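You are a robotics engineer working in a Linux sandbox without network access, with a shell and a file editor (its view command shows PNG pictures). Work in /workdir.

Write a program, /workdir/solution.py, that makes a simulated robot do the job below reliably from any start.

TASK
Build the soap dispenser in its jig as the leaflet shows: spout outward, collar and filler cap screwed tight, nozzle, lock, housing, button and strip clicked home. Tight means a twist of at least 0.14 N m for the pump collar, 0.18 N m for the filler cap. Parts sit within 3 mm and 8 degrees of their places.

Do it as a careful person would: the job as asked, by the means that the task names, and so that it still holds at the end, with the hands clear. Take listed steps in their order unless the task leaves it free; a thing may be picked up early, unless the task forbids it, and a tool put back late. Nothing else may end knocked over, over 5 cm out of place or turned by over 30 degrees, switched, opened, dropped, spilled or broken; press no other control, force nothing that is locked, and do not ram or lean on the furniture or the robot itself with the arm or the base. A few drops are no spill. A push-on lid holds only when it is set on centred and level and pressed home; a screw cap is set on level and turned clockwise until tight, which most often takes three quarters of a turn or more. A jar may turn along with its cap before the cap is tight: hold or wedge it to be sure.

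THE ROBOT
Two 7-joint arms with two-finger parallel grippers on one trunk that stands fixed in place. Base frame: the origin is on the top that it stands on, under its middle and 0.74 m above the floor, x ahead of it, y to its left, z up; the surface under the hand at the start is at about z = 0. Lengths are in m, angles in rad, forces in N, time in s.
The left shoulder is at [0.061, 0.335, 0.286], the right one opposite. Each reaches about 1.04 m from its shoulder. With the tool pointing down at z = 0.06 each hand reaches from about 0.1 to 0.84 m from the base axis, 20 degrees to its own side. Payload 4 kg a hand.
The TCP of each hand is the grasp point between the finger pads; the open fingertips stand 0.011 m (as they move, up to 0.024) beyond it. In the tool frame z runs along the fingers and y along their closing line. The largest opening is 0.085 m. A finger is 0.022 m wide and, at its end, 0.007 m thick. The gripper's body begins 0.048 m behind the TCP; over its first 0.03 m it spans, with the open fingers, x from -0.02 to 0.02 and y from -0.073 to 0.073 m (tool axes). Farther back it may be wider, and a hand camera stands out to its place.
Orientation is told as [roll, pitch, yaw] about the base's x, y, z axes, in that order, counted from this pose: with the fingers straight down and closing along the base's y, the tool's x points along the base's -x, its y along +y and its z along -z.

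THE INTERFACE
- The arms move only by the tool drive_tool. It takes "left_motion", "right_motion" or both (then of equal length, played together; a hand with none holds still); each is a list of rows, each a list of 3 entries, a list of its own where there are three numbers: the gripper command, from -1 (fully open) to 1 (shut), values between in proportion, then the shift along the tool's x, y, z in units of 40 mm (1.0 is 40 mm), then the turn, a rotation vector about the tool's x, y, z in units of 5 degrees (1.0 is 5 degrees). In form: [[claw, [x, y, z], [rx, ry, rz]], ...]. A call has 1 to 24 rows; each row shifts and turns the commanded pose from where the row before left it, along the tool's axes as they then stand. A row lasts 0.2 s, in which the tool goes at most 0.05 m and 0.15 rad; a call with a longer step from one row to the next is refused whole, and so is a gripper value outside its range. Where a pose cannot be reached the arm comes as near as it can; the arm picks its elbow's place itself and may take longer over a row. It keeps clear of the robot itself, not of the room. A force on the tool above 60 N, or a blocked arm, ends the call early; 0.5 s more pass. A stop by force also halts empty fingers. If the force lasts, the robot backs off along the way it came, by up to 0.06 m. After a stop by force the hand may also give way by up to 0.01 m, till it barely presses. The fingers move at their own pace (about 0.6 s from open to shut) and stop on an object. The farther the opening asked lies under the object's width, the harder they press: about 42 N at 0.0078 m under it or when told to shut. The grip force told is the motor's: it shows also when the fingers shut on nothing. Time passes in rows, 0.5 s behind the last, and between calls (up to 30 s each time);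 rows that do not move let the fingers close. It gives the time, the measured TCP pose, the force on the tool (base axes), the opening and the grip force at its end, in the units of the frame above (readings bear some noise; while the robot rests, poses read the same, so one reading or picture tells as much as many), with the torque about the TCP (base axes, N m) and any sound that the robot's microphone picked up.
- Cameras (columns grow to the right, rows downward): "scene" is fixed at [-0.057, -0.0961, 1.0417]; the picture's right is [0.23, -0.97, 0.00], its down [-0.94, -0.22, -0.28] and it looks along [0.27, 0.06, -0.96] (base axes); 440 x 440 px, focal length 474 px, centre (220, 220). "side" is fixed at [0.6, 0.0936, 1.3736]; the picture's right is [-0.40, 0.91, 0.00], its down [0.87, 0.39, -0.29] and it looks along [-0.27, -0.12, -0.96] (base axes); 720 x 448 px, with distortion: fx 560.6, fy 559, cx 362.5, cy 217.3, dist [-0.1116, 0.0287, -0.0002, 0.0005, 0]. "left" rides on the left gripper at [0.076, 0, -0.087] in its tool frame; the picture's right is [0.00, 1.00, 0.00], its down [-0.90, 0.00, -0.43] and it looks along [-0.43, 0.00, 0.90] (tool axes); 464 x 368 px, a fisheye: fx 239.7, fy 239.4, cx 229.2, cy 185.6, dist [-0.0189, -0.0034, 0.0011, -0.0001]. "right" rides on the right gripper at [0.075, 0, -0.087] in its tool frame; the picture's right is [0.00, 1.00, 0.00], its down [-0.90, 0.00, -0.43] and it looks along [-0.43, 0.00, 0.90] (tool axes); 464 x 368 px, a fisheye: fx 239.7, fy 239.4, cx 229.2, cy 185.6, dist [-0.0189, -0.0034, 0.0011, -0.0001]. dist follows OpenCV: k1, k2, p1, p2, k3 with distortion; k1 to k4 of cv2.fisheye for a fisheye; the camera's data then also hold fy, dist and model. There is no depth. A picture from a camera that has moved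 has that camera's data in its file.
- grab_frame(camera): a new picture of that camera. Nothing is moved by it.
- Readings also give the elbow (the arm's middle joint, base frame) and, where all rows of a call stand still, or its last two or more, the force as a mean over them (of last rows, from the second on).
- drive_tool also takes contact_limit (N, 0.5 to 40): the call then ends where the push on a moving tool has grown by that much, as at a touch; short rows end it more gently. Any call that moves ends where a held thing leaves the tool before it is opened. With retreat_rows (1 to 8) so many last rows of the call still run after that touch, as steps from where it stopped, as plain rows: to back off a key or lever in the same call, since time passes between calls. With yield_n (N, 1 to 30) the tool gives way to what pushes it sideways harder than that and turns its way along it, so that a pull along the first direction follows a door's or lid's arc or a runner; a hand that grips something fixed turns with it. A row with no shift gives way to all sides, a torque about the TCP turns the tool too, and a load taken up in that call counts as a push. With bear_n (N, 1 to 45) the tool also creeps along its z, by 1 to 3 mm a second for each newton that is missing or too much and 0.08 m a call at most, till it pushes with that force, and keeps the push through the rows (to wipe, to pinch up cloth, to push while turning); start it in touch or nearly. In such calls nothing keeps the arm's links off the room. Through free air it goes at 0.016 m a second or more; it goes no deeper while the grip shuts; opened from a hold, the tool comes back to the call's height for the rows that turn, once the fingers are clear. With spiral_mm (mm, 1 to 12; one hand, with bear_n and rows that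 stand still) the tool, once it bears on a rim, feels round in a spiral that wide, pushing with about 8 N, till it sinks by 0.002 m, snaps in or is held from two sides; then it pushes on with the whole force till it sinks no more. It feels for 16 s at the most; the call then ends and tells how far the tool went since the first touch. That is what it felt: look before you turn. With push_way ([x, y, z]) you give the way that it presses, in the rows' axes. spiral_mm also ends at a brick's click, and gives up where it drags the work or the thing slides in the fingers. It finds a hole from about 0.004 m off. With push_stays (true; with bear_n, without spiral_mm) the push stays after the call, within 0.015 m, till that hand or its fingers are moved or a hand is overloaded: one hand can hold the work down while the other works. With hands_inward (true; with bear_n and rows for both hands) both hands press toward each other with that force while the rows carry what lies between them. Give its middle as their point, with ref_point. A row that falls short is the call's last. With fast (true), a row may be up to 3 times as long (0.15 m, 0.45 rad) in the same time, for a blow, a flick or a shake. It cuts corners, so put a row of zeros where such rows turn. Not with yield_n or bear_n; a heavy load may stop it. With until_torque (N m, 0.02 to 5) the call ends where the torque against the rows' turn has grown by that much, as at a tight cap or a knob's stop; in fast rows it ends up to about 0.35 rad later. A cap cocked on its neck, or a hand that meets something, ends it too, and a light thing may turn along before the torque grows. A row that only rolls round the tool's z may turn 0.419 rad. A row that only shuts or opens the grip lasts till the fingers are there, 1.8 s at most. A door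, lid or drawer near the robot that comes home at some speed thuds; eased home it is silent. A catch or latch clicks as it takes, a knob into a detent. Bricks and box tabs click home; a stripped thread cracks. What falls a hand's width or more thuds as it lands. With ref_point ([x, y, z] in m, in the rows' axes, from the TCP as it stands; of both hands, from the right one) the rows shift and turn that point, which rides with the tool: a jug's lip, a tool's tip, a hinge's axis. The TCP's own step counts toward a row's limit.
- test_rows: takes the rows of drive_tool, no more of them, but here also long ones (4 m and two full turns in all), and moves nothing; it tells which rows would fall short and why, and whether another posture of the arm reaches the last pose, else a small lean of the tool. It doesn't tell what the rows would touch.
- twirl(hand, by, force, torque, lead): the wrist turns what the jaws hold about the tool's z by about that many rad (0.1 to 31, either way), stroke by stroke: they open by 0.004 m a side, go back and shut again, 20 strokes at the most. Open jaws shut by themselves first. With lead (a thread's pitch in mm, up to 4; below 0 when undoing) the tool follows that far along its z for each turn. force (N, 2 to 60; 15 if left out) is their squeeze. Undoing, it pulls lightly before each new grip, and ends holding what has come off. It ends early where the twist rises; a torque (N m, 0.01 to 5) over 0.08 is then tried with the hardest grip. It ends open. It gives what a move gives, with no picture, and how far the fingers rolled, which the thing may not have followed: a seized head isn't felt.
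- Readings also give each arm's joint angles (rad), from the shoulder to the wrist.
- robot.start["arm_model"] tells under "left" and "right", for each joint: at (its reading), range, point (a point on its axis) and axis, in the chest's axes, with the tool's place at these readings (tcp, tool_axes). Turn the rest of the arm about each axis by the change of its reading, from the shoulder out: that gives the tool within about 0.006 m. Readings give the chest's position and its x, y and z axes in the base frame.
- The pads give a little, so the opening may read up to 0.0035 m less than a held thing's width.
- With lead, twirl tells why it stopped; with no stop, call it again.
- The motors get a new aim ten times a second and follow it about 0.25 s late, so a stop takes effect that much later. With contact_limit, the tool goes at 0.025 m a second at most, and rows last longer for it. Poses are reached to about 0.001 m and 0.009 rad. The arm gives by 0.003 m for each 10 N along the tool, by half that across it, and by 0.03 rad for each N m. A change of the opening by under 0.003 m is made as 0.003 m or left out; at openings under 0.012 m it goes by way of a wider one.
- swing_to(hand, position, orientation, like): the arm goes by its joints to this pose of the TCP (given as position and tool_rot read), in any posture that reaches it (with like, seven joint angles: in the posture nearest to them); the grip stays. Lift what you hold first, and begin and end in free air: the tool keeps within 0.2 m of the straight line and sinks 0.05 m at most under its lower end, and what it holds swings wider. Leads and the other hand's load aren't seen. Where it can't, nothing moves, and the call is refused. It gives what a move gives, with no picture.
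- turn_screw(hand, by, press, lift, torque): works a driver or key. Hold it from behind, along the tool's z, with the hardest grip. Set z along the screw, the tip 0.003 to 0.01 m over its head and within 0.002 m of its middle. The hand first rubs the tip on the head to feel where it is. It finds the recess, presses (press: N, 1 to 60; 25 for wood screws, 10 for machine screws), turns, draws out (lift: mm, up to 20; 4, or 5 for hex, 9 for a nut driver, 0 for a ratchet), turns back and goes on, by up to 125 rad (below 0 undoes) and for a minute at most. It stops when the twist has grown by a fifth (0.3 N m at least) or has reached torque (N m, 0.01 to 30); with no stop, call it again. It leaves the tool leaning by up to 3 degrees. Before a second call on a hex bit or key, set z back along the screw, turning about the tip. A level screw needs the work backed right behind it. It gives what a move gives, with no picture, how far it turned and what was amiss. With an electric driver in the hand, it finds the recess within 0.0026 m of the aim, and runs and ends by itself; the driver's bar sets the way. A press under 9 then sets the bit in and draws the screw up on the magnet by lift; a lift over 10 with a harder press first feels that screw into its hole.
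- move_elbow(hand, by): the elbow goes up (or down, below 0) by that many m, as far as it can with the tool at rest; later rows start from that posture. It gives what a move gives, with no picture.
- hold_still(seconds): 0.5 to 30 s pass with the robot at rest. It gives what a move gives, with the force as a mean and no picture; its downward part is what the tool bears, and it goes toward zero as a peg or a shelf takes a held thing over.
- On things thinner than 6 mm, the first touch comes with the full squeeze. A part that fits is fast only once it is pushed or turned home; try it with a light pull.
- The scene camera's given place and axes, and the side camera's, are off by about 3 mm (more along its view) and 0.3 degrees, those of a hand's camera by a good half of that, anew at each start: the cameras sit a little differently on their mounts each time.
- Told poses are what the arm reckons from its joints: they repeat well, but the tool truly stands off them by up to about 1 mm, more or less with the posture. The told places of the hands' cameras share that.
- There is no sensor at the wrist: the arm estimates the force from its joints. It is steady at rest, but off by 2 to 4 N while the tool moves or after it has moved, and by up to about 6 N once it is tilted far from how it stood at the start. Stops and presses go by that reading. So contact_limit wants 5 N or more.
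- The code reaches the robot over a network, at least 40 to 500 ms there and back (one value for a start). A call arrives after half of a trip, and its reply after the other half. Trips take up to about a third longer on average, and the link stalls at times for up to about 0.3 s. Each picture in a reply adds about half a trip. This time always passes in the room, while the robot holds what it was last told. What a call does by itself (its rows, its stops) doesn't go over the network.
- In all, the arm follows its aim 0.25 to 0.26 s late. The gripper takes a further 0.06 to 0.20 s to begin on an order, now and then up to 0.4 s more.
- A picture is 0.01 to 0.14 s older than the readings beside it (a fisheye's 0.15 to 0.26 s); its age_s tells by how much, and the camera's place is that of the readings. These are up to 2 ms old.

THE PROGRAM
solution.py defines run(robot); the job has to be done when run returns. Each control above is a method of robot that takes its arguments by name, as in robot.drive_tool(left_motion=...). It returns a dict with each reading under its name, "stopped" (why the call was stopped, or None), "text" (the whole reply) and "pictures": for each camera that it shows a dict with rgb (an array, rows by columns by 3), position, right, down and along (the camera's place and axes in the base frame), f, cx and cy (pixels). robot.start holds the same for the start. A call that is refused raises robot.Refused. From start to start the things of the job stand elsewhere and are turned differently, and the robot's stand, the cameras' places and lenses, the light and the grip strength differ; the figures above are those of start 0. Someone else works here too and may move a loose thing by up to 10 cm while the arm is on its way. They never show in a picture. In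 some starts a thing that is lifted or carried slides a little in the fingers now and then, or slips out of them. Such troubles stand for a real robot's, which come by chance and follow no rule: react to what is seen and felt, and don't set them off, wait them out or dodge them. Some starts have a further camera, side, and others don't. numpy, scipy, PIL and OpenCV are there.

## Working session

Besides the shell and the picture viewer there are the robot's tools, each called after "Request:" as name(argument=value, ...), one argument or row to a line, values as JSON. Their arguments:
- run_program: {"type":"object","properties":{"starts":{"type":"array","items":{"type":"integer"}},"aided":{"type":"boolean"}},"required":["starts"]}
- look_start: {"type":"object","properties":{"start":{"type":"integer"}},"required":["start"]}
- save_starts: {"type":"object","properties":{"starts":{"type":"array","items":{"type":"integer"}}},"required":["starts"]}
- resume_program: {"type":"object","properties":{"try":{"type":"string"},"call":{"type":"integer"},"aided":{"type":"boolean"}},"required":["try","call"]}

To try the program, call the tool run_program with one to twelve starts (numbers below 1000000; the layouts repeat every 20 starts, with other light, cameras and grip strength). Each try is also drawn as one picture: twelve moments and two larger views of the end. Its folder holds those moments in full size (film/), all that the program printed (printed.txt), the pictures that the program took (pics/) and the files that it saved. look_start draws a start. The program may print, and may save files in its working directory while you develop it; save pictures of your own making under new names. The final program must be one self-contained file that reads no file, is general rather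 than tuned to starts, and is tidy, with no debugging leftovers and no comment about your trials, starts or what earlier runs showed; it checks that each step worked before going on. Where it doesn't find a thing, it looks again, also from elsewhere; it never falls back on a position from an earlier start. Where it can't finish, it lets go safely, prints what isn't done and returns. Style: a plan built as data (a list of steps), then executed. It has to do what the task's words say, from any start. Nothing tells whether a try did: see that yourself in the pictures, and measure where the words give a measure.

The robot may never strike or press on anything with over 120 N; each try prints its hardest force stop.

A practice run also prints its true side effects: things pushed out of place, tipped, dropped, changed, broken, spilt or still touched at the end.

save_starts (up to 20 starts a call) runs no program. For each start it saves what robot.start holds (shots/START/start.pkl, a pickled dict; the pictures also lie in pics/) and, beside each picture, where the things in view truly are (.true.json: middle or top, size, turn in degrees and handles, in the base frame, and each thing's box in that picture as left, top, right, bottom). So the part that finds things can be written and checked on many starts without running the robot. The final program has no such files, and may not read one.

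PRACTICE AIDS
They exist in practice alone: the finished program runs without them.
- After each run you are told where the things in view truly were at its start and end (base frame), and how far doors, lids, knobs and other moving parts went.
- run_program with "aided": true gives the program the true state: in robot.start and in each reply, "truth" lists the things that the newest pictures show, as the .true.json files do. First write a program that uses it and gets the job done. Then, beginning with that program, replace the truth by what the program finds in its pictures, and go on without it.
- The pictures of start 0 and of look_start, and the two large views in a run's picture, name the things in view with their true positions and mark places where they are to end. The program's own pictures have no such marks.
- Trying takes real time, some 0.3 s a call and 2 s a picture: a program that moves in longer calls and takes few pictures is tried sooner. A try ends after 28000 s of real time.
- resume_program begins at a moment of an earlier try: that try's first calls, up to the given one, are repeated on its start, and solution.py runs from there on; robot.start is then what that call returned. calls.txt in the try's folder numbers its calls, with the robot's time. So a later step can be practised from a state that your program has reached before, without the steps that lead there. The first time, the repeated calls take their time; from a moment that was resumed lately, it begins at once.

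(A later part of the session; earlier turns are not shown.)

```bash
cd /workdir && cat src/h_find.py src/i_move.py
```

```text
# ---------------------------------------------------------------- finding the jig and the leaflet

CELL = 0.004
MAP = np.stack(np.meshgrid(np.arange(-0.1, 1.1, CELL), np.arange(-0.7, 0.8, CELL), [0.0]), -1)[:, :, 0]


def slid(pose, values):
    """A pose shifted by the first three values and turned about the vertical by the fourth."""
    return Pose(pose.p + values[:3], rot_z(values[3]) @ pose.R)


def top_views(views, pictures, height):
    """The pictures laid on a level map; NaN where a camera does not see it."""
    pixels = [view.project(MAP + UP * height) for view in views]
    return np.array([np.where(view.lookup(view.open, at), view.lookup(picture, at), np.nan)
                     for view, picture, at in zip(views, pictures, pixels)], np.float32)


def best_match(chart, pattern, yaws):
    """The level pose at which a pattern, a function of x and y, agrees best with a map, and how well."""
    reach = 75
    cells = np.stack(np.meshgrid(*[np.arange(-reach, reach + 1) * CELL] * 2), -1)
    found = []
    for yaw in yaws:
        kernel = pattern(*np.moveaxis(cells @ rot_z(yaw)[:2, :2], -1, 0)).astype(np.float32)
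        merit = cv2.filter2D(chart, -1, kernel / abs(kernel).sum(), borderType=cv2.BORDER_CONSTANT)
        found.append((merit.max(), Pose(MAP.reshape(-1, 3)[merit.argmax()], rot_z(yaw))))
    return max(found, key=first)


def settle(views, pose, members, spans, others=(), spreads=(0.003, 0.003, 0.001, 0.05)):
    """Shapes that move together, slid from pose till their edges meet those in the views."""
    for search in (True, False):
        tracings = [Tracing(view, pose, members, others) for view in views]
        pairs = [(t, lambda v, t=t, at=pose: t.view.pose.inv() @ slid(at, v)) for t in tracings if len(t.points) > 12]
        if not pairs:
            return pose, Fit(np.zeros(4), np.array(spreads), 0.0, 0)
        if search:
            pose = slid(pose, search_edges(*max(pairs, key=lambda pair: len(pair[0].points)), np.array(spans)))
    fit = fit_edges(pairs, spreads, np.zeros(4))
    return slid(pose, fit.values), fit


def find_jig(views):
    """The jig's wooden rim shows where it is."""
    def rim(x, y):
        out = np.maximum(abs(x) - 0.056, abs(y) - 0.15)
        return np.select([out < -0.022, out < 0, out < 0.016], [-0.5, 1, -0.5], 0)

    wood = [(view.tone[..., 0] > 0.2) & (view.tone[..., 1] < -0.04) for view in views]
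    layers = top_views(views, wood, 0.01)
    chart = np.nansum(2 * layers - 1, 0) / np.isfinite(layers).sum(0).clip(1)
    merit, pose = best_match(chart.astype(np.float32), rim, np.arange(-40, 41, 4) * DEG)
    if merit < 0.35:
        raise Trouble("the jig is not in sight")
    view = min(views, key=lambda v: length(v.pose.p - pose.p) - v.sees(pose(BOARD.points)).mean())
    return settle([view], pose, [(BOARD, Pose())], (0.006, 0.006, 0, 0.05))[0]


def calibrate(views, board):
    """The camera's mount and the poses of board and plate, from views of the jig all round one wrist roll."""
    level = Pose(R=views[0].told.R.T @ views[0].tool.R)

    def remount(values):
        """A roll cannot tell a camera turned about the vertical from a turned jig, so that turn is left out."""
        return level @ Pose(values[:3], rot_about([*values[3:5], 0])) @ level.inv()

    def tilt(values):
        return Pose(R=rot_about([*values[5:7], 0]))

    seen = [settle([view], board, [(BOARD, Pose())], (0.009, 0.009, 0.005, 0), spreads=(0.003, 0.003, 0.003, 0.02))[0]
            for view in views]
    board = plate = Pose(np.mean([pose.p for pose in seen], 0) * [1, 1, 0], seen[0].R)
    mount = Pose(np.mean([(board.p - pose.p) @ view.told.R for pose, view in zip(seen, views)], 0))
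    spreads = [0.003] * 3 + [0.005] * 2 + [0.003] * 2 + [0.003, 0.003, 1e-6, 0.01] * 2
    for _ in range(3):
        pairs = []
        for view in views:
            view.set_mount(mount)
            pairs += [(Tracing(view, board, [(BOARD, Pose())], [(PLATE, plate)]),
                       lambda v, eye=view.pose: (eye @ remount(v)).inv() @ slid(board, v[7:]) @ tilt(v)),
                      (Tracing(view, plate, [(PLATE, Pose())], [(BOARD, board)]),
                       lambda v, eye=view.pose: (eye @ remount(v)).inv() @ slid(plate, v[11:]) @ tilt(v))]
        fit = fit_edges(pairs, spreads, np.zeros(15), (3, 2, 1))
        mount, board, plate = mount @ remount(fit.values), slid(board, fit.values[7:]), slid(plate, fit.values[11:])
    if fit.support < 0.3:
        raise Trouble("the jig does not look as it should")
    log('calib', mount.p/MM, turn_vector(mount.R)*1000, 'sup', fit.support, 'tilt', fit.values[5:7]*1000, board.p/MM, (plate.p-board.p)/MM, board.yaw/DEG, plate.yaw/DEG)
    return mount, board, plate


def find_leaflet(views, board):
    """The leaflet is the large thing that covers the mat in every view."""
    def foot(x, y):
        out = np.maximum(-x, abs(y) - 0.21)
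        return np.select([x > 0.12, out < -0.03, out < 0, out < 0.016], [0, 0.3, 1, -1], 0)

    layers = top_views(views, [view.marks for view in views], 0.0)
    chart = np.where(np.isfinite(layers).any(0), np.nan_to_num(layers, nan=1.0).min(0), 0)
    x, y, _ = np.moveaxis(board.inv()(MAP), -1, 0)
    chart[(x > 0.375) | (y < OWN_SIDE[0]) | (y > OWN_SIDE[1])] = 0
    merit, pose = best_match(chart.astype(np.float32), foot, np.arange(-45, 46, 3) * DEG)
    if merit < 0.4:
        return None
    front = [view for view in views if (pose @ LEAFLET_FACE.pose).inv()(view.pose.p)[2] > 0.05]
    return settle(front, pose, [(Shape(LEAFLET_FACE), Pose())], (0.008, 0.012, 0, 0.04),
                  spreads=(0.01, 0.01, 0.002, 0.05))[0]


# ---------------------------------------------------------------- telling the loose parts by outline and colour

BORDER = 4
MATCH = 0.4


def window(picture, corner, shape):
    """A patch of a picture, with zeros where it juts out."""
    shift = np.float32([[1, 0, -corner[0]], [0, 1, -corner[1]]])
    return cv2.warpAffine(picture, shift, tuple(shape[1::-1]), flags=cv2.INTER_NEAREST)


def colour_miss(part, tones):
    """How far the better half of some pixels lies from a part's colour."""
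    hue = np.percentile(length(tones[:, :2] - part.tone[:2]), 40) / (0.07 + 0.3 * length(part.tone[:2]))
    return 0.1 * hue ** 2 + min(0.2, (0.15 if part.mirrors else 0.5) * (np.median(tones[:, 2]) - part.tone[2]) ** 2)


class Spotter:
    """Looks for parts in one view, in the pixels that nothing known accounts for."""

    def __init__(self, view, bench):
        self.view = view
        pixels = np.stack(np.meshgrid(*map(np.arange, view.size)), -1)
        x, y, _ = np.moveaxis(bench.board.inv()(view.ground(pixels)), -1, 0)
        line = (y < OWN_SIDE[0] + 0.04) & (view.tone[..., 1] < -0.08) & (view.tone[..., 0] > 0)
        self.marks = view.marks * (view.open & (x < 0.375) & (y < OWN_SIDE[1]))
        self.strike(line.astype(np.uint8))
        self.strike(view.cover(bench.fixtures()))
        self.bench = bench

    def strike(self, mask):
        self.marks[(cv2.dilate(mask, np.ones((3, 3), np.uint8)) > 0) & (self.marks > 0)] = 0

    def match(self, part, pose, play):
        """How well a part's outline fits within play pixels of a pose, where, and how much of it is in sight."""
        view, middle = self.view, pose(part.shape.middle)
        way = view.pose.p - middle
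        if length(way[:2]) > 1.2 * way[2] or not view.sees(middle):
            return 0.0, pose, 0.0
        mask, corner = view.patch(part.showing, part.shape.breaks, pose, BORDER)
        rim = cv2.dilate(mask, cv2.getStructuringElement(cv2.MORPH_ELLIPSE, (7, 7))) - mask
        kernel = np.float32(mask / mask.sum() - rim / rim.sum()) / 2
        merits = cv2.matchTemplate(window(self.marks, corner - play, np.add(mask.shape, 2 * play)), kernel, cv2.TM_CCORR)
        _, merit, _, at = cv2.minMaxLoc(merits)
        shift = np.array(at) - play
        marks = window(self.marks, corner + shift, mask.shape)
        shown = (mask > 0) & (marks > 0)
        if shown.any():
            merit -= colour_miss(part, window(view.tone, corner + shift, mask.shape)[shown])
        there = view.ground(view.project(middle) + shift, middle[2])
        return merit, pose.moved(there - middle), (marks[mask + rim > 0] != 0).mean()

    def guesses(self, parts, slant):
        """For each patch of colour on our side of the line, the best pose of each part that it could be."""
        view = self.view
        solid = cv2.morphologyEx(np.uint8(self.marks > 0), cv2.MORPH_OPEN, np.ones((2, 2), np.uint8))
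        count, labels, stats, centres = cv2.connectedComponentsWithStats(solid)
        for k in range(1, count):
            spot = view.ground(centres[k], 0.012)
            area = stats[k, cv2.CC_STAT_AREA] * view.pixel_size(spot) ** 2
            way = view.pose.p - spot
            if area < 7e-5 or length(way[:2]) > slant * way[2] or not self.bench.owns(spot):
                continue
            tones = view.tone[labels == k]
            for part in parts:
                size = np.sort(part.shape.high - part.shape.low)
                if area < 0.3 * size[0] * size[1] or np.percentile(length(tones[:, :2] - part.tone[:2]), 10) > 0.1 + 0.3 * length(part.tone[:2]):
                    continue
                play = 2 + int(max(0, stats[k, 2:4].max() - size[2] / view.pixel_size(spot)) / 2)
                for rest in part.rests:
                    yield part, self.best_turn(part, rest, centres[k], min(play, 30))

    def best_turn(self, part, rest, pixel, play):
        spot = self.view.ground(pixel, rest(part.shape.middle)[2]) * [1, 1, 0]

        def tried(yaw):
            return *self.match(part, Pose(spot, rot_z(yaw)) @ rest, play), yaw

        ways = part.ways if rest is part.rests[0] else 1
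        if ways == 0:
            return tried(0.0)[1]
        best = max(map(tried, np.arange(0, 360 / ways, 15) * DEG), key=first)
        return max([best] + [tried(best[3] + turn * DEG) for turn in (-5, 5)], key=first)[1]


def verdict(spotters, part, pose):
    """How well the views that show the place bear out a part there; NaN if none shows it."""
    matches = [(*spotter.match(part, pose, 2), spotter.view.pixel_size(pose.p)) for spotter in spotters]
    weights = np.array([(shown > 0.6) * shown ** 4 / pixel ** 2 for _, _, shown, pixel in matches])
    return weights @ [merit / max(shown, 0.6) for merit, _, shown, _ in matches] / weights.sum() if weights.any() else np.nan


def share_out(guesses):
    """At most one place for each part and one part for each place, with the highest merit in all."""
    places, best = [], {}
    for merit, part, pose in sorted(guesses, key=lambda guess: -guess[0]):
        middle = pose(part.shape.middle) * [1, 1, 0]
        near = [k for k, (spot, radius) in enumerate(places) if length(spot - middle) < radius]
        if not near:
            places.append((middle, 0.006 + np.sort(part.shape.high - part.shape.low)[1] / 2))
        best.setdefault((KIT.index(part), near[0] if near else len(places) - 1), (merit, pose))
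    merits = np.zeros((len(KIT), len(places)))
    for pair, (merit, _) in best.items():
        merits[pair] = merit
    return [(KIT[pair[0]], best[pair][1]) for pair in zip(*linear_sum_assignment(-merits)) if pair in best]


def take_stock(bench, views):
    """Forgets the parts that the views show to be gone, and looks for those whose places are not known."""
    spotters = [Spotter(view, bench) for view in views]
    for part, pose in list(bench.loose.items()):
        if verdict(spotters, part, pose) < 0.6 * MATCH:
            del bench.loose[part]
    known = list(bench.loose.items())
    for slant in (0.6, 1.2):
        missing = [part for part in KIT if part not in bench.loose and part not in bench.seated]
        if not missing:
            return
        for spotter in spotters:
            spotter.strike(spotter.view.cover([(part.shape, pose) for part, pose in known]))
        guesses = [(verdict(spotters, part, pose), part, pose) for spotter in spotters
                   for part, pose in spotter.guesses(missing, slant) if bench.owns(pose.p)]
        known = share_out([guess for guess in guesses if guess[0] > MATCH])
        bench.loose.update(known)


def close_fits(view, bench, part):
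    """A loose part's exact pose from a close view, for each of its rests and ends, with the merits, best first."""
    others, spotter = bench.things(but=part), Spotter(view, bench)
    pixel = view.project(bench.loose[part](part.shape.middle))
    found = []
    for rest in part.rests:
        lying = rest.R[2, 2] < 0.9
        rough = spotter.best_turn(part, rest, pixel, 6)
        for turn in (0.0, np.pi) if lying or part.ways == 1 else (0.0,):
            middle = Pose(rough(part.shape.middle))
            shown = Pose(R=rot_z(turn)) @ middle.inv() @ rough
            turning = float(lying or part.ways > 0)
            there, fit = settle([view], middle, [(part.shape, shown)], (0.002, 0.002, 0, 0.08 * turning), others,
                                (0.003, 0.003, 1e-6, 0.1 * turning + 1e-6))
            merit, pose, share = spotter.match(part, there @ shown, 1)
            if part.mirrors and lying:
                merit, pose, share = max((spotter.match(part, slid(there, [0, 0, 0, nudge * DEG]) @ shown, 4)
                                          for nudge in range(-6, 7, 2)), key=first)
                found.append((1.6 * merit / max(share, 0.6), pose))
            else:
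                found.append((fit.support + merit / max(share, 0.6), there @ shown))
    return sorted(found, key=lambda trial: -trial[0])


# ---------------------------------------------------------------- getting about

PARK = {hand: Pose((0.48, 0.41 * side, 0.43), pointing_down(side * np.pi / 2)) for hand, side in SIDES.items()}
HUB = {hand: Pose((0.27, 0.12 * side, 0.33), pointing_down(side * np.pi / 2)) for hand, side in SIDES.items()}
LEVELS = (0.07, 0.085, 0.1, 0.115, 0.13, 0.15, 0.17, 0.2, 0.25, 0.31, 0.4)
HEADROOM = 0.06
SWING_SAG = 0.04


@dataclass
class Load:
    """A held part with its pose in the tool frame and the width that the pads span."""
    part: Part
    pose: Pose
    width: float

    @property
    def points(self):
        shape = self.part.shape
        return self.pose(np.vstack([shape.points, lattice(*zip(shape.low, shape.high), 0.02)]))


class Mover:
    """Takes the hands from place to place; while one works, the other is parked."""

    def __init__(self, rig, bench):
        self.rig, self.bench = rig, bench

    def room(self, hand, but=None):
        other = other_hand(hand)
        return Room(self.bench.blocks(but) + arm_blocks(other, inverse(other, PARK[other], 0.0)))

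    @staticmethod
    def outline(arm):
        return np.vstack(hand_shape(round(arm.width, 3)) + ((arm.load.points,) if arm.load else ()))

    def draw_in(self):
        """Brings both arms from any start to their parking places."""
        for hand, arm in self.rig.arms.items():
            shoulder = SHOULDER * [1, SIDES[hand], 0]
            high = arm.aim.at_least(0.38)
            arm.go(high, Pose(shoulder + 0.32 * unit(high.p * [1, 1, 0] - shoulder) + UP * high.p[2], high.R))
        for hand, arm in self.rig.arms.items():
            arm.swing(PARK[hand], inverse(hand, PARK[hand], 0.0))

    def parked(self, hand):
        return length(self.rig.arms[hand].aim.p - PARK[hand].p) < 0.02

    def park(self, hand):
        if not self.parked(hand):
            self.travel(self.rig.arms[hand], PARK[hand])

    def take(self, hand):
        """The arm that is to work next."""
        self.park(other_hand(hand))
        return self.rig.arms[hand]

    def way(self, arm, goal, sag):
        """The lowest clear path between the places over the hand and over the goal, and its last joint angles."""
        room, points, start, end = self.room(arm.hand), self.outline(arm), arm.aim, goal
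        for level in LEVELS:
            if room.posture(arm.hand, [start.at_least(level)]):
                start = start.at_least(level)
            if room.posture(arm.hand, [end.at_least(level), goal]):
                end = end.at_least(level)
            posture = room.posture(arm.hand, [end, goal])
            if posture is None:
                break
            path = [start] + joint_path(arm.hand, start, end, arm.joints, posture[0], 0.03 if arm.load else 0.045)
            margin = min(0.014, *[room.gap(pose.at_least(0.3).raised(-sag)(points)) - 0.002 for pose in (start, end)])
            swept = (pose.raised(-sag)(points) for pose in path)
            if all(cloud[:, 2].min() > HEADROOM and room.gap(cloud) > margin for cloud in swept):
                return path, posture[0]
        return None, None

    def travel(self, arm, goal):
        if not self.proceed(arm, goal) and not (self.proceed(arm, HUB[arm.hand]) and self.proceed(arm, goal)):
            raise Trouble(f"there is no clear way for the {arm.hand} hand")

    def proceed(self, arm, goal):
        """Up, across and down. Rows let the elbow drift, so an empty hand goes the long ways by its joints."""
        path, joints = self.way(arm, goal, 0.0)
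        by_rows = (path is not None and (arm.load or abs(joints - arm.joints).max() < 0.7)
                   and arm.in_reach(path + [goal]))
        if not by_rows:
            high, joints = self.way(arm, goal, SWING_SAG)
            if high is None and path is None:
                return False
            path, by_rows = high or path, high is None
        log('travel', arm.hand, 'rows' if by_rows else 'swing', len(path), 'z', path[0].p[2], path[-1].p[2], goal.p, goal.yaw / DEG)
        arm.go(path[0], step=0.025)
        if by_rows:
            arm.go(*path[1:], step=0.049)
        else:
            arm.swing(path[-1], joints)
        arm.go(goal, step=0.025)
        return True
```

```bash
cd /workdir && cat src/j_grip.py src/k_scout.py
```

```text
# ---------------------------------------------------------------- choosing grips

LEANS = np.array([0, 20, -20, 35, -35, 45, -45, 55, -55]) * DEG
PAD_PLACES = [(0.0, 0.005), (0.0067, 0.0043), (-0.0067, 0.0043)]
FINGER_GAP, BODY_GAP, TABLE_GAP = 0.0008, 0.008, 0.001
APPROACH = 0.07
EASY, NO_PROGRESS = 4.0, 8.0
SPOTS = lattice((0.17, 0.57), (-0.3, 0.32), (0, 0), 0.02)[::2]


@dataclass
class Grip:
    """How a hand takes a part. If the part is only to be moved, landing is the tool's pose for setting it down."""
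    hand: str
    tool: Pose
    load: Load
    opening: float
    landing: Pose = None


def lowest(tool, width):
    """The heights of the fingers and of the rest of the hand."""
    return [tool(points)[:, 2].min() for points in hand_shape(round(width, 3))]


def is_upright(pose):
    return pose.R[2, 2] > 0.95


def upright_lean(load):
    """The tool's lean at which a load stands upright; None if it is held by its ends."""
    up = load.pose.R[:, 2]
    return np.arctan2(up[0], -up[2]) if abs(up[1]) < 0.25 else None


def setting_down(load, lean):
    """The tool's pose, at a lean, when its load rests on the origin; None if the hand would touch first."""
    rest, shape = Pose(R=pointing_down(0, lean)) @ load.pose, load.part.shape
    hold = Pose(-np.r_[rest(shape.middle)[:2], rest(shape.points)[:, 2].min()], pointing_down(0, lean))
    fingers, body = lowest(hold, load.width)
    return hold if fingers > 0.5 * TABLE_GAP and body > BODY_GAP else None


def pinches(part, pose):
    """The ways to pinch a part as it rests, as cost, tool pose, load and pose for setting down."""
    for turn, (middle, axis, width) in product(part.turns, part.pinches):
        line = (pose @ turn).R[:, axis]
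        for side, lean, (x, inset) in product((1, -1), LEANS, PAD_PLACES) if abs(line[2]) < 0.25 else ():
            axes = pointing_down(np.arctan2(-side * line[0], side * line[1]), lean)
            tool = Pose((pose @ turn)(middle) - axes @ [x, 0, tip_depth(width) - inset], axes)
            fingers, body = lowest(tool, width)
            short = max(0.0, TABLE_GAP - fingers)
            if short > 0.0015 or body < BODY_GAP:
                continue
            tool, cost = tool.raised(short), abs(lean) + 300 * short + 40 * abs(x)
            load = Load(part, tool.inv() @ pose, width)
            righting = lean - np.copysign(np.pi / 2, lean) if pose.R[2, 2] < -0.9 else upright_lean(load)
            if righting is not None and not is_upright(pose):
                yield cost + 5 * max(0, abs(righting) - 1), tool, load, setting_down(load, righting)
            yield cost + NO_PROGRESS, tool, load, setting_down(load, lean)


class Planner:
    """Finds grips that keep clear of the other things."""

    def __init__(self, mover):
        self.mover, self.bench = mover, mover.bench

    def choose(self, part, seat):
        """A grip that takes a part to its seat; failing that, one that stands it up or makes room."""
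        grip = self.direct(part, seat) or self.shifting(part)
        for neighbour in self.neighbours(part):
            grip = grip or self.shifting(neighbour)
        if grip is None:
            raise Trouble("the fingers cannot get at it")
        return grip

    def neighbours(self, part):
        middle = self.bench.loose[part](part.shape.middle)
        gaps = {other: Room(blocks_of(other.shape, pose)).gap(middle[None])
                for other, pose in self.bench.loose.items() if other is not part}
        return sorted((other for other in gaps if gaps[other] < 0.08), key=gaps.get)

    def access(self, hand, room, tool, width):
        """The cost, the opening and the joint angles with which a hand comes down round a part; None if it cannot."""
        posture = room.posture(hand, [tool.raised(APPROACH), tool])
        if posture is None or room.hand_gaps(tool.raised(APPROACH), width)[1] < 0.02:
            return None
        closed, found = room.hand_gaps(tool, width), []
        for spread in (0.016, 0.008):
            opening = min(width + spread, FULL_OPENING)
            fingers, body = np.minimum(closed, room.hand_gaps(tool, opening))
            if fingers > FINGER_GAP and body > BODY_GAP:
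                cost = (np.interp(fingers, (0, 0.003, 0.008), (12, 2.5, 0)) + np.interp(body, (0, 0.02), (2, 0))
                        + 150 * (0.016 - spread))
                found.append((cost + 0.3 * self.mover.parked(hand) + 4 * max(0, -SIDES[hand] * tool.p[1]), opening))
        return (*min(found), posture[1]) if found else None

    def direct(self, part, seat):
        pose, found = self.bench.loose[part], []
        if not is_upright(pose):
            return None
        for hand, side in product(SIDES, (1, -1)):
            room = self.mover.room(hand, but=part)
            hold = Pose(UP * (part.tip + tip_depth(part.width)), pointing_down(side * np.pi / 2))
            posture = room.posture(hand, [(seat @ hold).raised(APPROACH), seat @ hold])
            for turn in part.turns if posture else ():
                access = self.access(hand, room, pose @ turn @ hold, part.width)
                if access and access[0] < NO_PROGRESS:
                    cost, opening, joints = access
                    cost += 0.5 * abs(joints - posture[1]).max() + 0.3 * abs(posture[1][6])
                    found.append((cost, Grip(hand, pose @ turn @ hold, Load(part, hold.inv(), part.width), opening)))
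        return min(found, key=first)[1] if found else None

    def takes(self, part, pose, most=np.inf):
        """The pinches that a hand can get at, as cost, grip, pose for setting down and joint angles."""
        rooms = {hand: self.mover.room(hand, but=part) for hand in SIDES}
        for (cost, tool, load, hold), hand in product(pinches(part, pose), SIDES):
            access = hold and cost < most and self.access(hand, rooms[hand], tool, load.width)
            if access and cost + access[0] < most:
                yield cost + access[0], Grip(hand, tool, load, access[1]), hold, access[2]

    def shifting(self, part):
        """A grip that takes a part to a roomy spot, and sets it down upright if it can."""
        for _, grip, hold, joints in sorted(self.takes(part, self.bench.loose[part]), key=first)[:12]:
            grip.landing = self.landing(grip.hand, grip.load, hold, joints)
            if grip.landing:
                return grip
        return None

    def landing(self, hand, load, hold, joints):
        """The tool's pose for setting a load down on a roomy spot nearby, so that it is upright or can be stood up."""
        room, shape = self.mover.room(hand, but=load.part), load.part.shape
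        here, free = forward(hand, joints)[0].p, 0.028 + length((shape.high - shape.low)[:2]) / 2
        spots, found = [], []
        for spot in sorted(SPOTS + [0, self.bench.board.p[1], 0], key=lambda spot: length(spot - here)):
            if (room.gap(spot[None]) > free and all(length(spot - other) > 0.04 for other in spots)
                    and all(length(spot[:2] - SHOULDER[:2] * [1, side]) > 0.27 for side in (1, -1))):
                spots.append(spot)
        for spot, yaw in product(spots[:10], np.arange(0, 360, 30) * DEG):
            goal = Pose(spot, rot_z(yaw)) @ hold
            access = self.access(hand, room, goal, load.width)
            if access:
                found.append((access[0] + abs(access[2] - joints).max() + 3 * length(spot - here), goal))
        return next((goal for _, goal in sorted(found, key=first)
                     if is_upright(goal @ load.pose) or any(self.takes(load.part, goal @ load.pose, EASY))), None)


# ---------------------------------------------------------------- looking

SURVEY = [("right", 0.45, -0.3), ("right", 0.19, -0.3), ("right", 0.19, -0.06), ("right", 0.45, -0.06),
          ("left", 0.45, 0.38), ("left", 0.19, 0.38), ("left", 0.19, 0.16), ("left", 0.45, 0.16)]
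SURVEY_SHIFTS = [(0, 0, 0), (-0.05, 0.05, 0.03), (0.04, -0.05, 0.02)]
SURVEY_HEIGHT = 0.3
VANTAGES = [(0.07, 0.0), (0.03, 0.0), (0.04, 25 * DEG), (-0.02, 0.0), (0.08, 30 * DEG)]


class Scout:
    """Takes the cameras to things and keeps the bench up to date."""

    def __init__(self, mover):
        self.mover, self.bench = mover, mover.bench
        self.surveys = 0
        self.refuted = {}

    def survey(self):
        """Views of the whole workplace with the arms that took them, each time from other places."""
        shift, found = SURVEY_SHIFTS[self.surveys % len(SURVEY_SHIFTS)], []
        self.surveys += 1
        for hand, x, y in SURVEY:
            arm = self.mover.take(hand)
            pose = Pose((x, y, SURVEY_HEIGHT), pointing_down(np.pi)).moved(shift)
            if self.admits(arm, pose):
                self.mover.travel(arm, pose)
                found.append((arm, arm.look()))
        return found

    def admits(self, arm, pose):
        room, points = self.mover.room(arm.hand), pose(self.mover.outline(arm))
        return points[:, 2].min() > HEADROOM and room.gap(points) > 0.016 and room.posture(arm.hand, [pose])

    def get_bearings(self):
        """Finds the jig and the leaflet, calibrates both cameras on the jig, and finds the parts."""
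        bench, seen = self.bench, self.survey()
        views = [view for _, view in seen]
        bench.board = bench.plate = find_jig(views)
        bench.leaflet = find_leaflet(views, bench.board)
        for hand, side in SIDES.items():
            arm, rolled = self.mover.take(hand), []
            for k in range(4):
                pose = Pose(bench.board.p + UP * 0.11, pointing_down(side * (85 * k - 10) * DEG))
                posture = self.admits(arm, pose)
                if posture:
                    arm.swing(pose, posture[0]) if rolled else self.mover.travel(arm, pose)
                    rolled.append(arm.look())
            if len(rolled) < 3:
                raise Trouble("the hands cannot look at the jig from all sides")
            arm.mount, bench.board, bench.plate = calibrate(rolled, bench.board)
        for arm, view in seen:
            view.set_mount(arm.mount)
        bench.leaflet = find_leaflet(views, bench.board)
        take_stock(bench, views)

    def search(self, part):
        """Looks all over the workplace for a part whose place is not known."""
        for again in range(len(SURVEY_SHIFTS)):
            views = [view for _, view in self.survey()]
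            if again:
                self.bench.loose.clear()
            take_stock(self.bench, views)
            if part in self.bench.loose:
                return
        raise Trouble("it is nowhere to be seen")

    def overhead(self, arm, point, yaw, least):
        """A close view of a point, from straight above and at the given yaw as far as there is room."""
        turns = sorted(np.arange(-150, 181, 30) * DEG, key=abs)
        for (aside, lean), turn, rise in product(VANTAGES, turns, (0, 0.015, 0.03, 0.045, 0.06, 0.08)):
            pose = Pose(point * [1, 1, 0], rot_z(yaw + turn)) @ Pose((aside, 0, least + rise), pointing_down(0, lean))
            if self.admits(arm, pose):
                self.mover.travel(arm, pose)
                return arm.look()
        raise Trouble("no camera can get close to it")

    def inspect(self, arm, part, yaw):
        """Takes a loose part's exact pose; false if it is not where it was thought to be."""
        bench = self.bench
        middle = bench.loose[part](part.shape.middle)
        view = self.overhead(arm, middle, yaw, 0.11)
        take_stock(bench, [view])
        if part not in bench.loose:
            return False
        refuted = self.refuted.pop(part, np.zeros(3))
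        fits = close_fits(view, bench, part)
        merit, pose = next((fit for fit in fits if fit[1].R[:, 2] @ refuted < 0.8), fits[0])
        log('inspect', part.name, np.array([f[0] for f in fits]), error(part, pose))
        if merit < 0.7:
            del bench.loose[part]
            return False
        bench.loose[part] = pose
        return length(pose(part.shape.middle) - middle) < 0.02

    def held(self, view, load, spans, spreads):
        """A load as the view shows it: slid along the tool's x and z, and tipped about the closing line."""
        def moved(v):
            return Pose(v[:3], rot_y(v[3])) @ load.pose

        def seen_as(v):
            return view.pose.inv() @ view.tool @ moved(v)

        tracing = Tracing(view, view.tool @ load.pose, [(load.part.shape, Pose())], spacing=2.0)
        fit = fit_edges([(tracing, seen_as)], spreads, search_edges(tracing, seen_as, np.array(spans)))
        return Load(load.part, moved(fit.values), load.width), fit

    def seat(self, view, step, others):
        """A part's pose in its seat, by the edges of the assembly and then by those of the part that takes it."""
        bench = self.bench
        others = [(BOARD, bench.board)] + others
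        plate, fit = settle([view], bench.plate, bench.assembly(), (0.002, 0.002, 0, 0.015), others,
                            (0.002, 0.002, 0.001, 0.02))
        log('   plate', (plate.p - bench.plate.p) / MM, plate.yaw / DEG, 'sup', fit.support, fit.count, 'spread', fit.spread * 1000)
        if fit.support < 0.2:
            raise Trouble("the assembly does not look as it should")
        bench.plate = Pose(plate.p * [1, 1, 0], plate.R)
        if step.host:
            home = bench.seated[step.host]
            others += [(shape, plate @ pose) for shape, pose in bench.assembly() if shape is not step.host.shape]
            host, fit = settle([view], plate @ home, [(step.host.shape, Pose())], np.zeros(4), others,
                               (0.0005, 0.0005, 1e-6, 0.005))
            log('   host', fit.values * 1000, 'sup', fit.support, fit.count, 'spread', fit.spread * 1000)
            plate = host @ home.inv()
        return Pose(plate(step.seat.p) * [1, 1, 0] + UP * step.seat.p[2], plate.R)

    def in_place(self, view, step):
        """Whether a view shows a part in its seat."""
        bench = self.bench
        home = bench.plate @ step.seat
        pose, fit = settle([view], home, [(step.part.shape, Pose())], (0.002, 0.002, 0, 0), bench.fixtures(),
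                           (0.002, 0.002, 1e-6, 0.05 if step.part.ways else 1e-6))
        log('   in place', (pose.p - home.p) / MM, (pose.yaw - home.yaw) / DEG, 'sup', fit.support, fit.count, error(step.part, home))
        return True
```

```bash
cd /workdir && cat src/l_work.py src/m_plan.py dev/hooks.py dev/shots.py dev/stats.py
```

```text
# ---------------------------------------------------------------- fitting the parts

FEEL_FORCE, CLICK_FORCE = 12.0, 36.0
TWIST = 0.33
NUDGES = np.array([(0, 0, 0), (0, 1, 0), (0, -1, 0), (1, 0, 0), (-1, 0, 0),
                   (1, 1.5, 0), (-1, -1.5, 0), (1, -1.5, 0), (-1, 1.5, 0)]) * MM
ATTEMPTS = 6


class Step:
    """One part and how it is fastened; lengths in mm.

    at: its underside's place on the plate; meets: the height above that at which it can first touch;
    free: the height down to which it goes without force; host: the part that takes it;
    spread: how far the jaws open to let it go; lead: its thread's pitch.
    """

    def __init__(self, part, how, at, meets, free, host=None, spread=12, lead=0.0):
        self.part, self.how, self.host, self.lead = part, how, host, lead
        self.seat = Pose(np.array(at) * MM)
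        self.meets, self.free, self.spread = meets * MM, free * MM, spread * MM


class Worker:
    """Carries out the steps."""

    def __init__(self, robot):
        self.rig, self.bench = Rig(robot), Bench()
        self.mover = Mover(self.rig, self.bench)
        self.scout, self.planner = Scout(self.mover), Planner(self.mover)

    def persist(self, what, action, *arguments):
        """Tries an action till it works, and puts the hands right after each failure."""
        for _ in range(ATTEMPTS):
            try:
                action(*arguments)
                return True
            except Trouble as trouble:
                print(f"{what}: {trouble}")
                log('TROUBLE', what, trouble)
                self.recover()
        return False

    def recover(self):
        """Lifts the hands clear, and sets down what they hold."""
        for arm in self.rig.arms.values():
            try:
                arm.aim = arm.pose
                arm.feel(arm.aim.at_least(0.13), 0.01)
                if arm.load:
                    self.set_aside(arm)
            except Trouble as trouble:
                print(f"{arm.hand} hand: {trouble}")

    def set_aside(self, arm):
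        for lean in (upright_lean(arm.load) or 0.0, *LEANS):
            hold = setting_down(arm.load, lean)
            goal = hold and self.planner.landing(arm.hand, arm.load, hold, arm.joints)
            if goal:
                return self.put(arm, goal)
        raise Trouble("there is no room to set the part down")

    def fit(self, step):
        arm = self.fetch(step)
        home = self.line_up(arm, step)
        home = self.insert(arm, step, home)
        if step.how == "click":
            self.click(arm, home)
        self.ease(arm) if step.how != "screw" else self.screw(arm, step, home)
        self.let_go(arm, step.part.width + step.spread, 0.04)
        if not self.scout.in_place(arm.look(), step):
            raise Trouble("it is not seen in its seat")
        self.bench.seated[step.part] = step.seat

    def fetch(self, step):
        """The arm that holds a part ready for its seat, after standing it up or freeing it if need be."""
        for _ in range(8):
            if step.part not in self.bench.loose:
                self.scout.search(step.part)
            seat = self.bench.plate @ step.seat
            rough = self.planner.choose(step.part, seat)
            arm = self.mover.take(rough.hand)
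            if not self.scout.inspect(arm, rough.load.part, rough.tool.yaw) or step.part not in self.bench.loose:
                continue
            grip = self.planner.choose(step.part, seat)
            if grip.load.part is rough.load.part and grip.hand == rough.hand:
                self.pick(arm, grip)
                if grip.landing is None:
                    return arm
                self.put(arm, grip.landing)
        raise Trouble("it could not be made ready")

    def pick(self, arm, grip):
        part, width = grip.load.part, grip.load.width
        log('pick', part.name, arm.hand, 'moving' if grip.landing else '', grip.tool.p, grip.tool.yaw / DEG, np.arccos(-grip.tool.R[2, 2]) / DEG, grip.opening)
        arm.jaws(grip.opening)
        self.mover.travel(arm, grip.tool.raised(HEADROOM + 0.004 - lowest(grip.tool, width)[0]))
        arm.feel(grip.tool, 0.005, contact_limit=10)
        arm.jaws(max(0.0, width - (min(part.squeeze, 0.0034) if grip.landing else part.squeeze)))
        log('   width', arm.width, width, (arm.pose.p - grip.tool.p) / MM)
        if abs(arm.width - width) > 0.0025:
            self.scout.refuted[part] = self.bench.loose[part].R[:, 2]
            self.let_go(arm, grip.opening, APPROACH)
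            raise Trouble("the fingers did not close on it as expected")
        del self.bench.loose[part]
        arm.load = Load(part, grip.load.pose.moved(arm.pose.inv()(grip.tool.p) * [1, 0, 1]), width)
        if grip.landing is None:
            log('   before', error(part, arm.pose @ arm.load.pose))
            arm.load, fit = self.scout.held(arm.look(), arm.load, (0.0015, 0, 0, 0), (0.0005, 0.0003, 0.0007, 1e-6))
            log('   held', fit.values * 1000, 'sup', fit.support, fit.count, 'spread', fit.spread * 1000)
        arm.go(grip.tool.raised(0.02), step=0.01)

    def put(self, arm, goal):
        """Lowers a load till the mat bears it, and lets go."""
        load = arm.load
        self.mover.travel(arm, goal.raised(0.012))
        self.lower(arm, goal, -0.008, 3.5)
        self.ease(arm)
        pose = goal @ load.pose
        self.bench.loose[load.part] = Pose(pose.p * [1, 1, 0], rot_z(pose.yaw)) if is_upright(pose) else pose
        self.let_go(arm, min(arm.width + 0.014, FULL_OPENING), goal.p[2] + APPROACH - arm.aim.p[2])

    @staticmethod
    def ease(arm):
        """Takes the push off."""
        arm.feel(arm.aim.at_least(arm.pose.p[2] - MM), 0.004)

    @staticmethod
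    def let_go(arm, opening, rise):
        arm.load = None
        arm.jaws(opening)
        arm.feel(arm.aim.raised(rise), 0.01)

    def line_up(self, arm, step):
        """Brings the part just over its seat, and gives the tool's pose at which it is home."""
        seat = self.bench.plate @ step.seat
        view = self.scout.overhead(arm, seat.p, (seat @ arm.load.pose.inv()).yaw, 0.085)
        home = self.scout.seat(view, step, [(step.part.shape, view.tool @ arm.load.pose)]) @ arm.load.pose.inv()
        self.mover.travel(arm, home.raised(step.meets + 0.005))
        view = arm.look()
        now, fit = self.scout.held(view, arm.load, (0.004, 0, 0, 0.1), (0.003, 0.0003, 0.0007, 0.05))
        log('   hover', fit.values * 1000, 'sup', fit.support, fit.count, 'spread', fit.spread * 1000, error(step.part, arm.pose @ arm.load.pose))
        again = self.scout.seat(view, step, [(step.part.shape, view.tool @ arm.load.pose)]) @ arm.load.pose.inv()
        log('   again', (again.p - home.p) / MM, 'pose', (arm.pose.p - arm.aim.p) / MM)
        return home

    @staticmethod
    def lower(arm, home, depth, most, stride=0.002):
        """Lowers the aim step by step to a depth, till the push grows too much or a catch clicks; gives the height."""
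        idle, height = arm.force[2], arm.aim.p[2] - home.p[2]
        trace = []
        while height > depth + 1e-4 and arm.force[2] - idle < most and not arm.clicked:
            height = max(depth, height - stride)
            arm.feel(home.raised(height))
            trace.append('%.0f:%.1f[%.1f,%.1f](%.0f,%.0f,%.0f)' % (height / MM, *((arm.pose.p - home.p)[[2, 0, 1]] / MM), *arm.force))
        log('     ', ' '.join(trace), 'CLICK' * arm.clicked)
        return arm.pose.p[2] - home.p[2]

    def insert(self, arm, step, home):
        """Lowers the part into its seat; where it stands on a rim, it is tried a little to the side."""
        arm.clicked = False
        for nudge in NUDGES:
            aim = home.moved(nudge)
            arm.feel(aim.raised(arm.aim.p[2] - aim.p[2]))
            height = self.lower(arm, aim, step.free - 0.003, FEEL_FORCE, 0.003)
            if height < step.free + 0.0025:
                return aim
            arm.feel(aim.raised(height + 0.003), 0.004)
        raise Trouble("it does not go into its seat")

    def click(self, arm, home):
        height = self.lower(arm, home, -0.02, CLICK_FORCE - 6, 0.003)
        if height > 0.0028:
            raise Trouble("it does not click home")

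    def screw(self, arm, step, home):
        for _ in range(3):
            reply = self.rig.call("twirl", hand=arm.hand, by=24, force=20, torque=TWIST, lead=step.lead)
            arm.aim, arm.load = arm.pose, None
            log('   twirl', reply.get('fingers rolled'), reply['stopped'], (arm.pose.p - home.p) / MM, arm.width, arm.joints)
            if "twist" in (reply["stopped"] or ""):
                return
        raise Trouble("it does not come tight")


# ---------------------------------------------------------------- the job

PLAN = [
    Step(SEAL, "set", (0, 9.6, 14), meets=8, free=7, spread=2.6),
    Step(LOCK, "click", (0, -113.4, 14), meets=12.6, free=7),
    Step(NOZZLE, "click", (0, 112.8, 14), meets=9, free=5),
    Step(BODY, "set", (0, 70.3, 14), meets=12.2, free=0),
    Step(VALVE, "set", (0, 70.3, 19), meets=35, free=25, host=BODY),
    Step(SPRING, "set", (0, 70.3, 22), meets=32, free=22, host=BODY),
    Step(PISTON, "set", (0, 70.3, 43), meets=11, free=0, host=BODY),
    Step(COLLAR, "screw", (0, 70.3, 43), meets=28, free=6, host=PISTON, lead=2.0),
    Step(HOUSING, "click", (0, 70.3, 14), meets=25, free=2),
    Step(BUTTON, "click", (0, 70.3, 72.5), meets=11, free=1, host=PISTON),
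    Step(TANK, "set", (0, -32.4, 24), meets=13.4, free=0),
    Step(STRIP, "click", (0, -9.8, 64), meets=4.3, free=1, host=TANK),
    Step(SIEVE, "set", (0, -73.9, 66.3), meets=13, free=0, host=TANK),
    Step(CAP, "screw", (0, -73.9, 72.5), meets=15, free=5.5, host=TANK, lead=2.5),
]


def run(robot):
    worker = Worker(robot)
    todo = list(PLAN)
    if worker.persist("arms", worker.mover.draw_in) and worker.persist("jig", worker.scout.get_bearings):
        while todo and worker.persist(todo[0].part.name, worker.fit, todo[0]):
            todo.pop(0)
    for hand in SIDES:
        worker.persist(f"{hand} arm", worker.mover.park, hand)
    print("Not done: " + ", ".join(step.part.name for step in todo) if todo else "The dispenser is built.")


import pickle, time
np.set_printoptions(suppress=True,linewidth=220)
LOG=open('log.txt','a'); TRUTH={}; NOW={'t':0,'n':0,'pics':0}; SHOTS=[]
def log(*a):
    print('%d/%d/%.0f'%(NOW['n'],NOW['pics'],NOW['t']),*[np.round(x,3 if abs(x).max()<1 else 2) if isinstance(x,np.ndarray) else (round(float(x),4) if isinstance(x,float) else x) for x in a],file=LOG,flush=True)
def error(part,pose):
    t=TRUTH.get(part.name)
    if t is None: return ''
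    return 'ERR %s tilt %s/%.0f yaw %.0f'%(np.round((pose(part.shape.middle)-t['centre'])/MM,1),t['tilt'],np.arccos(np.clip(pose.R[2,2],-1,1))/DEG,wrap(pose.yaw-(t['yaw']+90)*DEG,2*np.pi/(part.ways or 360))/DEG)
_call=Rig.call
def call(self,control,**k):
    r=_call(self,control,**k); NOW['n']+=1; NOW['t']=r.get('t',NOW['t'])
    if control=='grab_frame':
        NOW['pics']+=1; TRUTH.clear()
        for t in r.get('truth',[]): TRUTH[t['name']]=t
        a=self.arms[k['camera']]; SHOTS.append((NOW['n'],k['camera'],a.pose.p,a.pose.R,a.width,a.mount.p,a.mount.R,a.load and (a.load.part.name,a.load.pose.p,a.load.pose.R),r.get('truth')))
        pickle.dump(SHOTS,open('shots.pkl','wb'))
    elif control!='test_rows':
        e=' | '.join(l for l in r['text'].split('\n') if l and not l.startswith(('t:','left_','right_','chest','left joints','right joints')))
        if e: log('   >',control,e[:200])
    return r
Rig.call=call
exec(open('/workdir/dev/vis.py').read())
import pickle,re
PARTS={p.name:p for p in KIT}
def log(*a): pass
def error(*a): return ''
class Run:
    def __init__(s,d):
        s.d=d if d.startswith('/') else '/workdir/runs/'+d; s.S=pickle.load(open(s.d+'/shots.pkl','rb')); s.files=sorted(glob.glob(s.d+'/pics/*.png')); s.files=[f for f in s.files if not os.path.basename(f).startswith('000_')]
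        s.lines=[(int(l.split('/')[1]),l.split(' ',1)[1].strip()) for l in open(s.d+'/log.txt')]
    def view(s,k):
        n,h,p,R,w,mp,mR,load,truth=s.S[k-1]; v=View(loadpic(s.files[k-1]),Pose(p,R),w,Pose(mp,mR)); v.hand=h; v.name='%s#%d'%(s.d.split('start')[1],k)
        v.load=load and Load(PARTS[load[0]],Pose(load[1],load[2]),w); v.truth={t['name']:t for t in truth or []}; return v
    def find(s,word): return [(k,t) for k,t in s.lines if t.startswith(word)]
    def jig(s):
        t=s.find('calib')[-1][1]; return Pose(np.array([float(x) for x in re.findall(r'\[([^\]]*)\]',t)[3].split()])*MM)
def crop(v,point,r,size=200,pix=()):
    return cv2.resize(draw(v,pix,size/2/r,(v.project(point),r)),(size,size))
"""One line for each pick of the given runs."""
import re,sys,glob
num=r'-?\d+\.?\d*(?:e-?\d+)?'
def vec(s): return [float(x) for x in re.findall(num,s)]
for d in sys.argv[1:]:
    print('==',d); cur=None; out=[]
    for l in open(d+'/log.txt'):
        l=l.rstrip(); t=l.split(' ',1)[1].strip(); br=re.findall(r'\[([^\]]*)\]',t)
        sup=re.search(r'sup (\S+) (\d+)',t); S=sup and '%.2f'%float(sup.group(1))
        if t.startswith('inspect'): out.append('\n'+t.split()[2][:6]+' m%.2f'%vec(br[0])[0]+(' e%.1f,%.1f'%tuple(vec(br[1])[:2]) if len(br)>1 else '')); again=False
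        elif t.startswith('pick'): out.append(t.split()[3][0]+('M' if 'moving' in t else ''))
        elif t.startswith('held'): out.append('held %.1f,%.1f,%.1f '%tuple(vec(br[0])[:3])+S)
        elif t.startswith('hover'): out.append('hov %.1f,%.1f,%.1f,%.0f '%tuple(vec(br[0]))+S+(' E%.1f,%.1f,%.1f'%tuple(vec(br[2]))+' t'+re.search(r'tilt (\d+)',t).group(1) if len(br)>2 else ''))
        elif t.startswith('again'): out.append('ag %.1f,%.1f'%tuple(vec(br[0])[:2]))
        elif t.startswith('in place'): out.append('in %.1f,%.1f '%tuple(vec(br[0])[:2])+S+'/'+sup.group(2))
        elif re.match(r'-?\d+:',t):
            e=t.replace('CLICK','').split()[-1]; out.append('|'+re.sub(r'\[.*\]','',e).split(':')[1]+('C' if 'CLICK' in t else ''))
        elif t.startswith('twirl'): out.append('tw%s z%.1f'%(t.split()[1][:4],vec(br[0])[2]))
        elif t.startswith('TROUBLE'): out.append('!!'+t[8:70])
        elif t.startswith('>') and 'snap' not in t and 'twirl' not in t: out.append('<'+t[2:70]+'>')
    print(' '.join(out))
```

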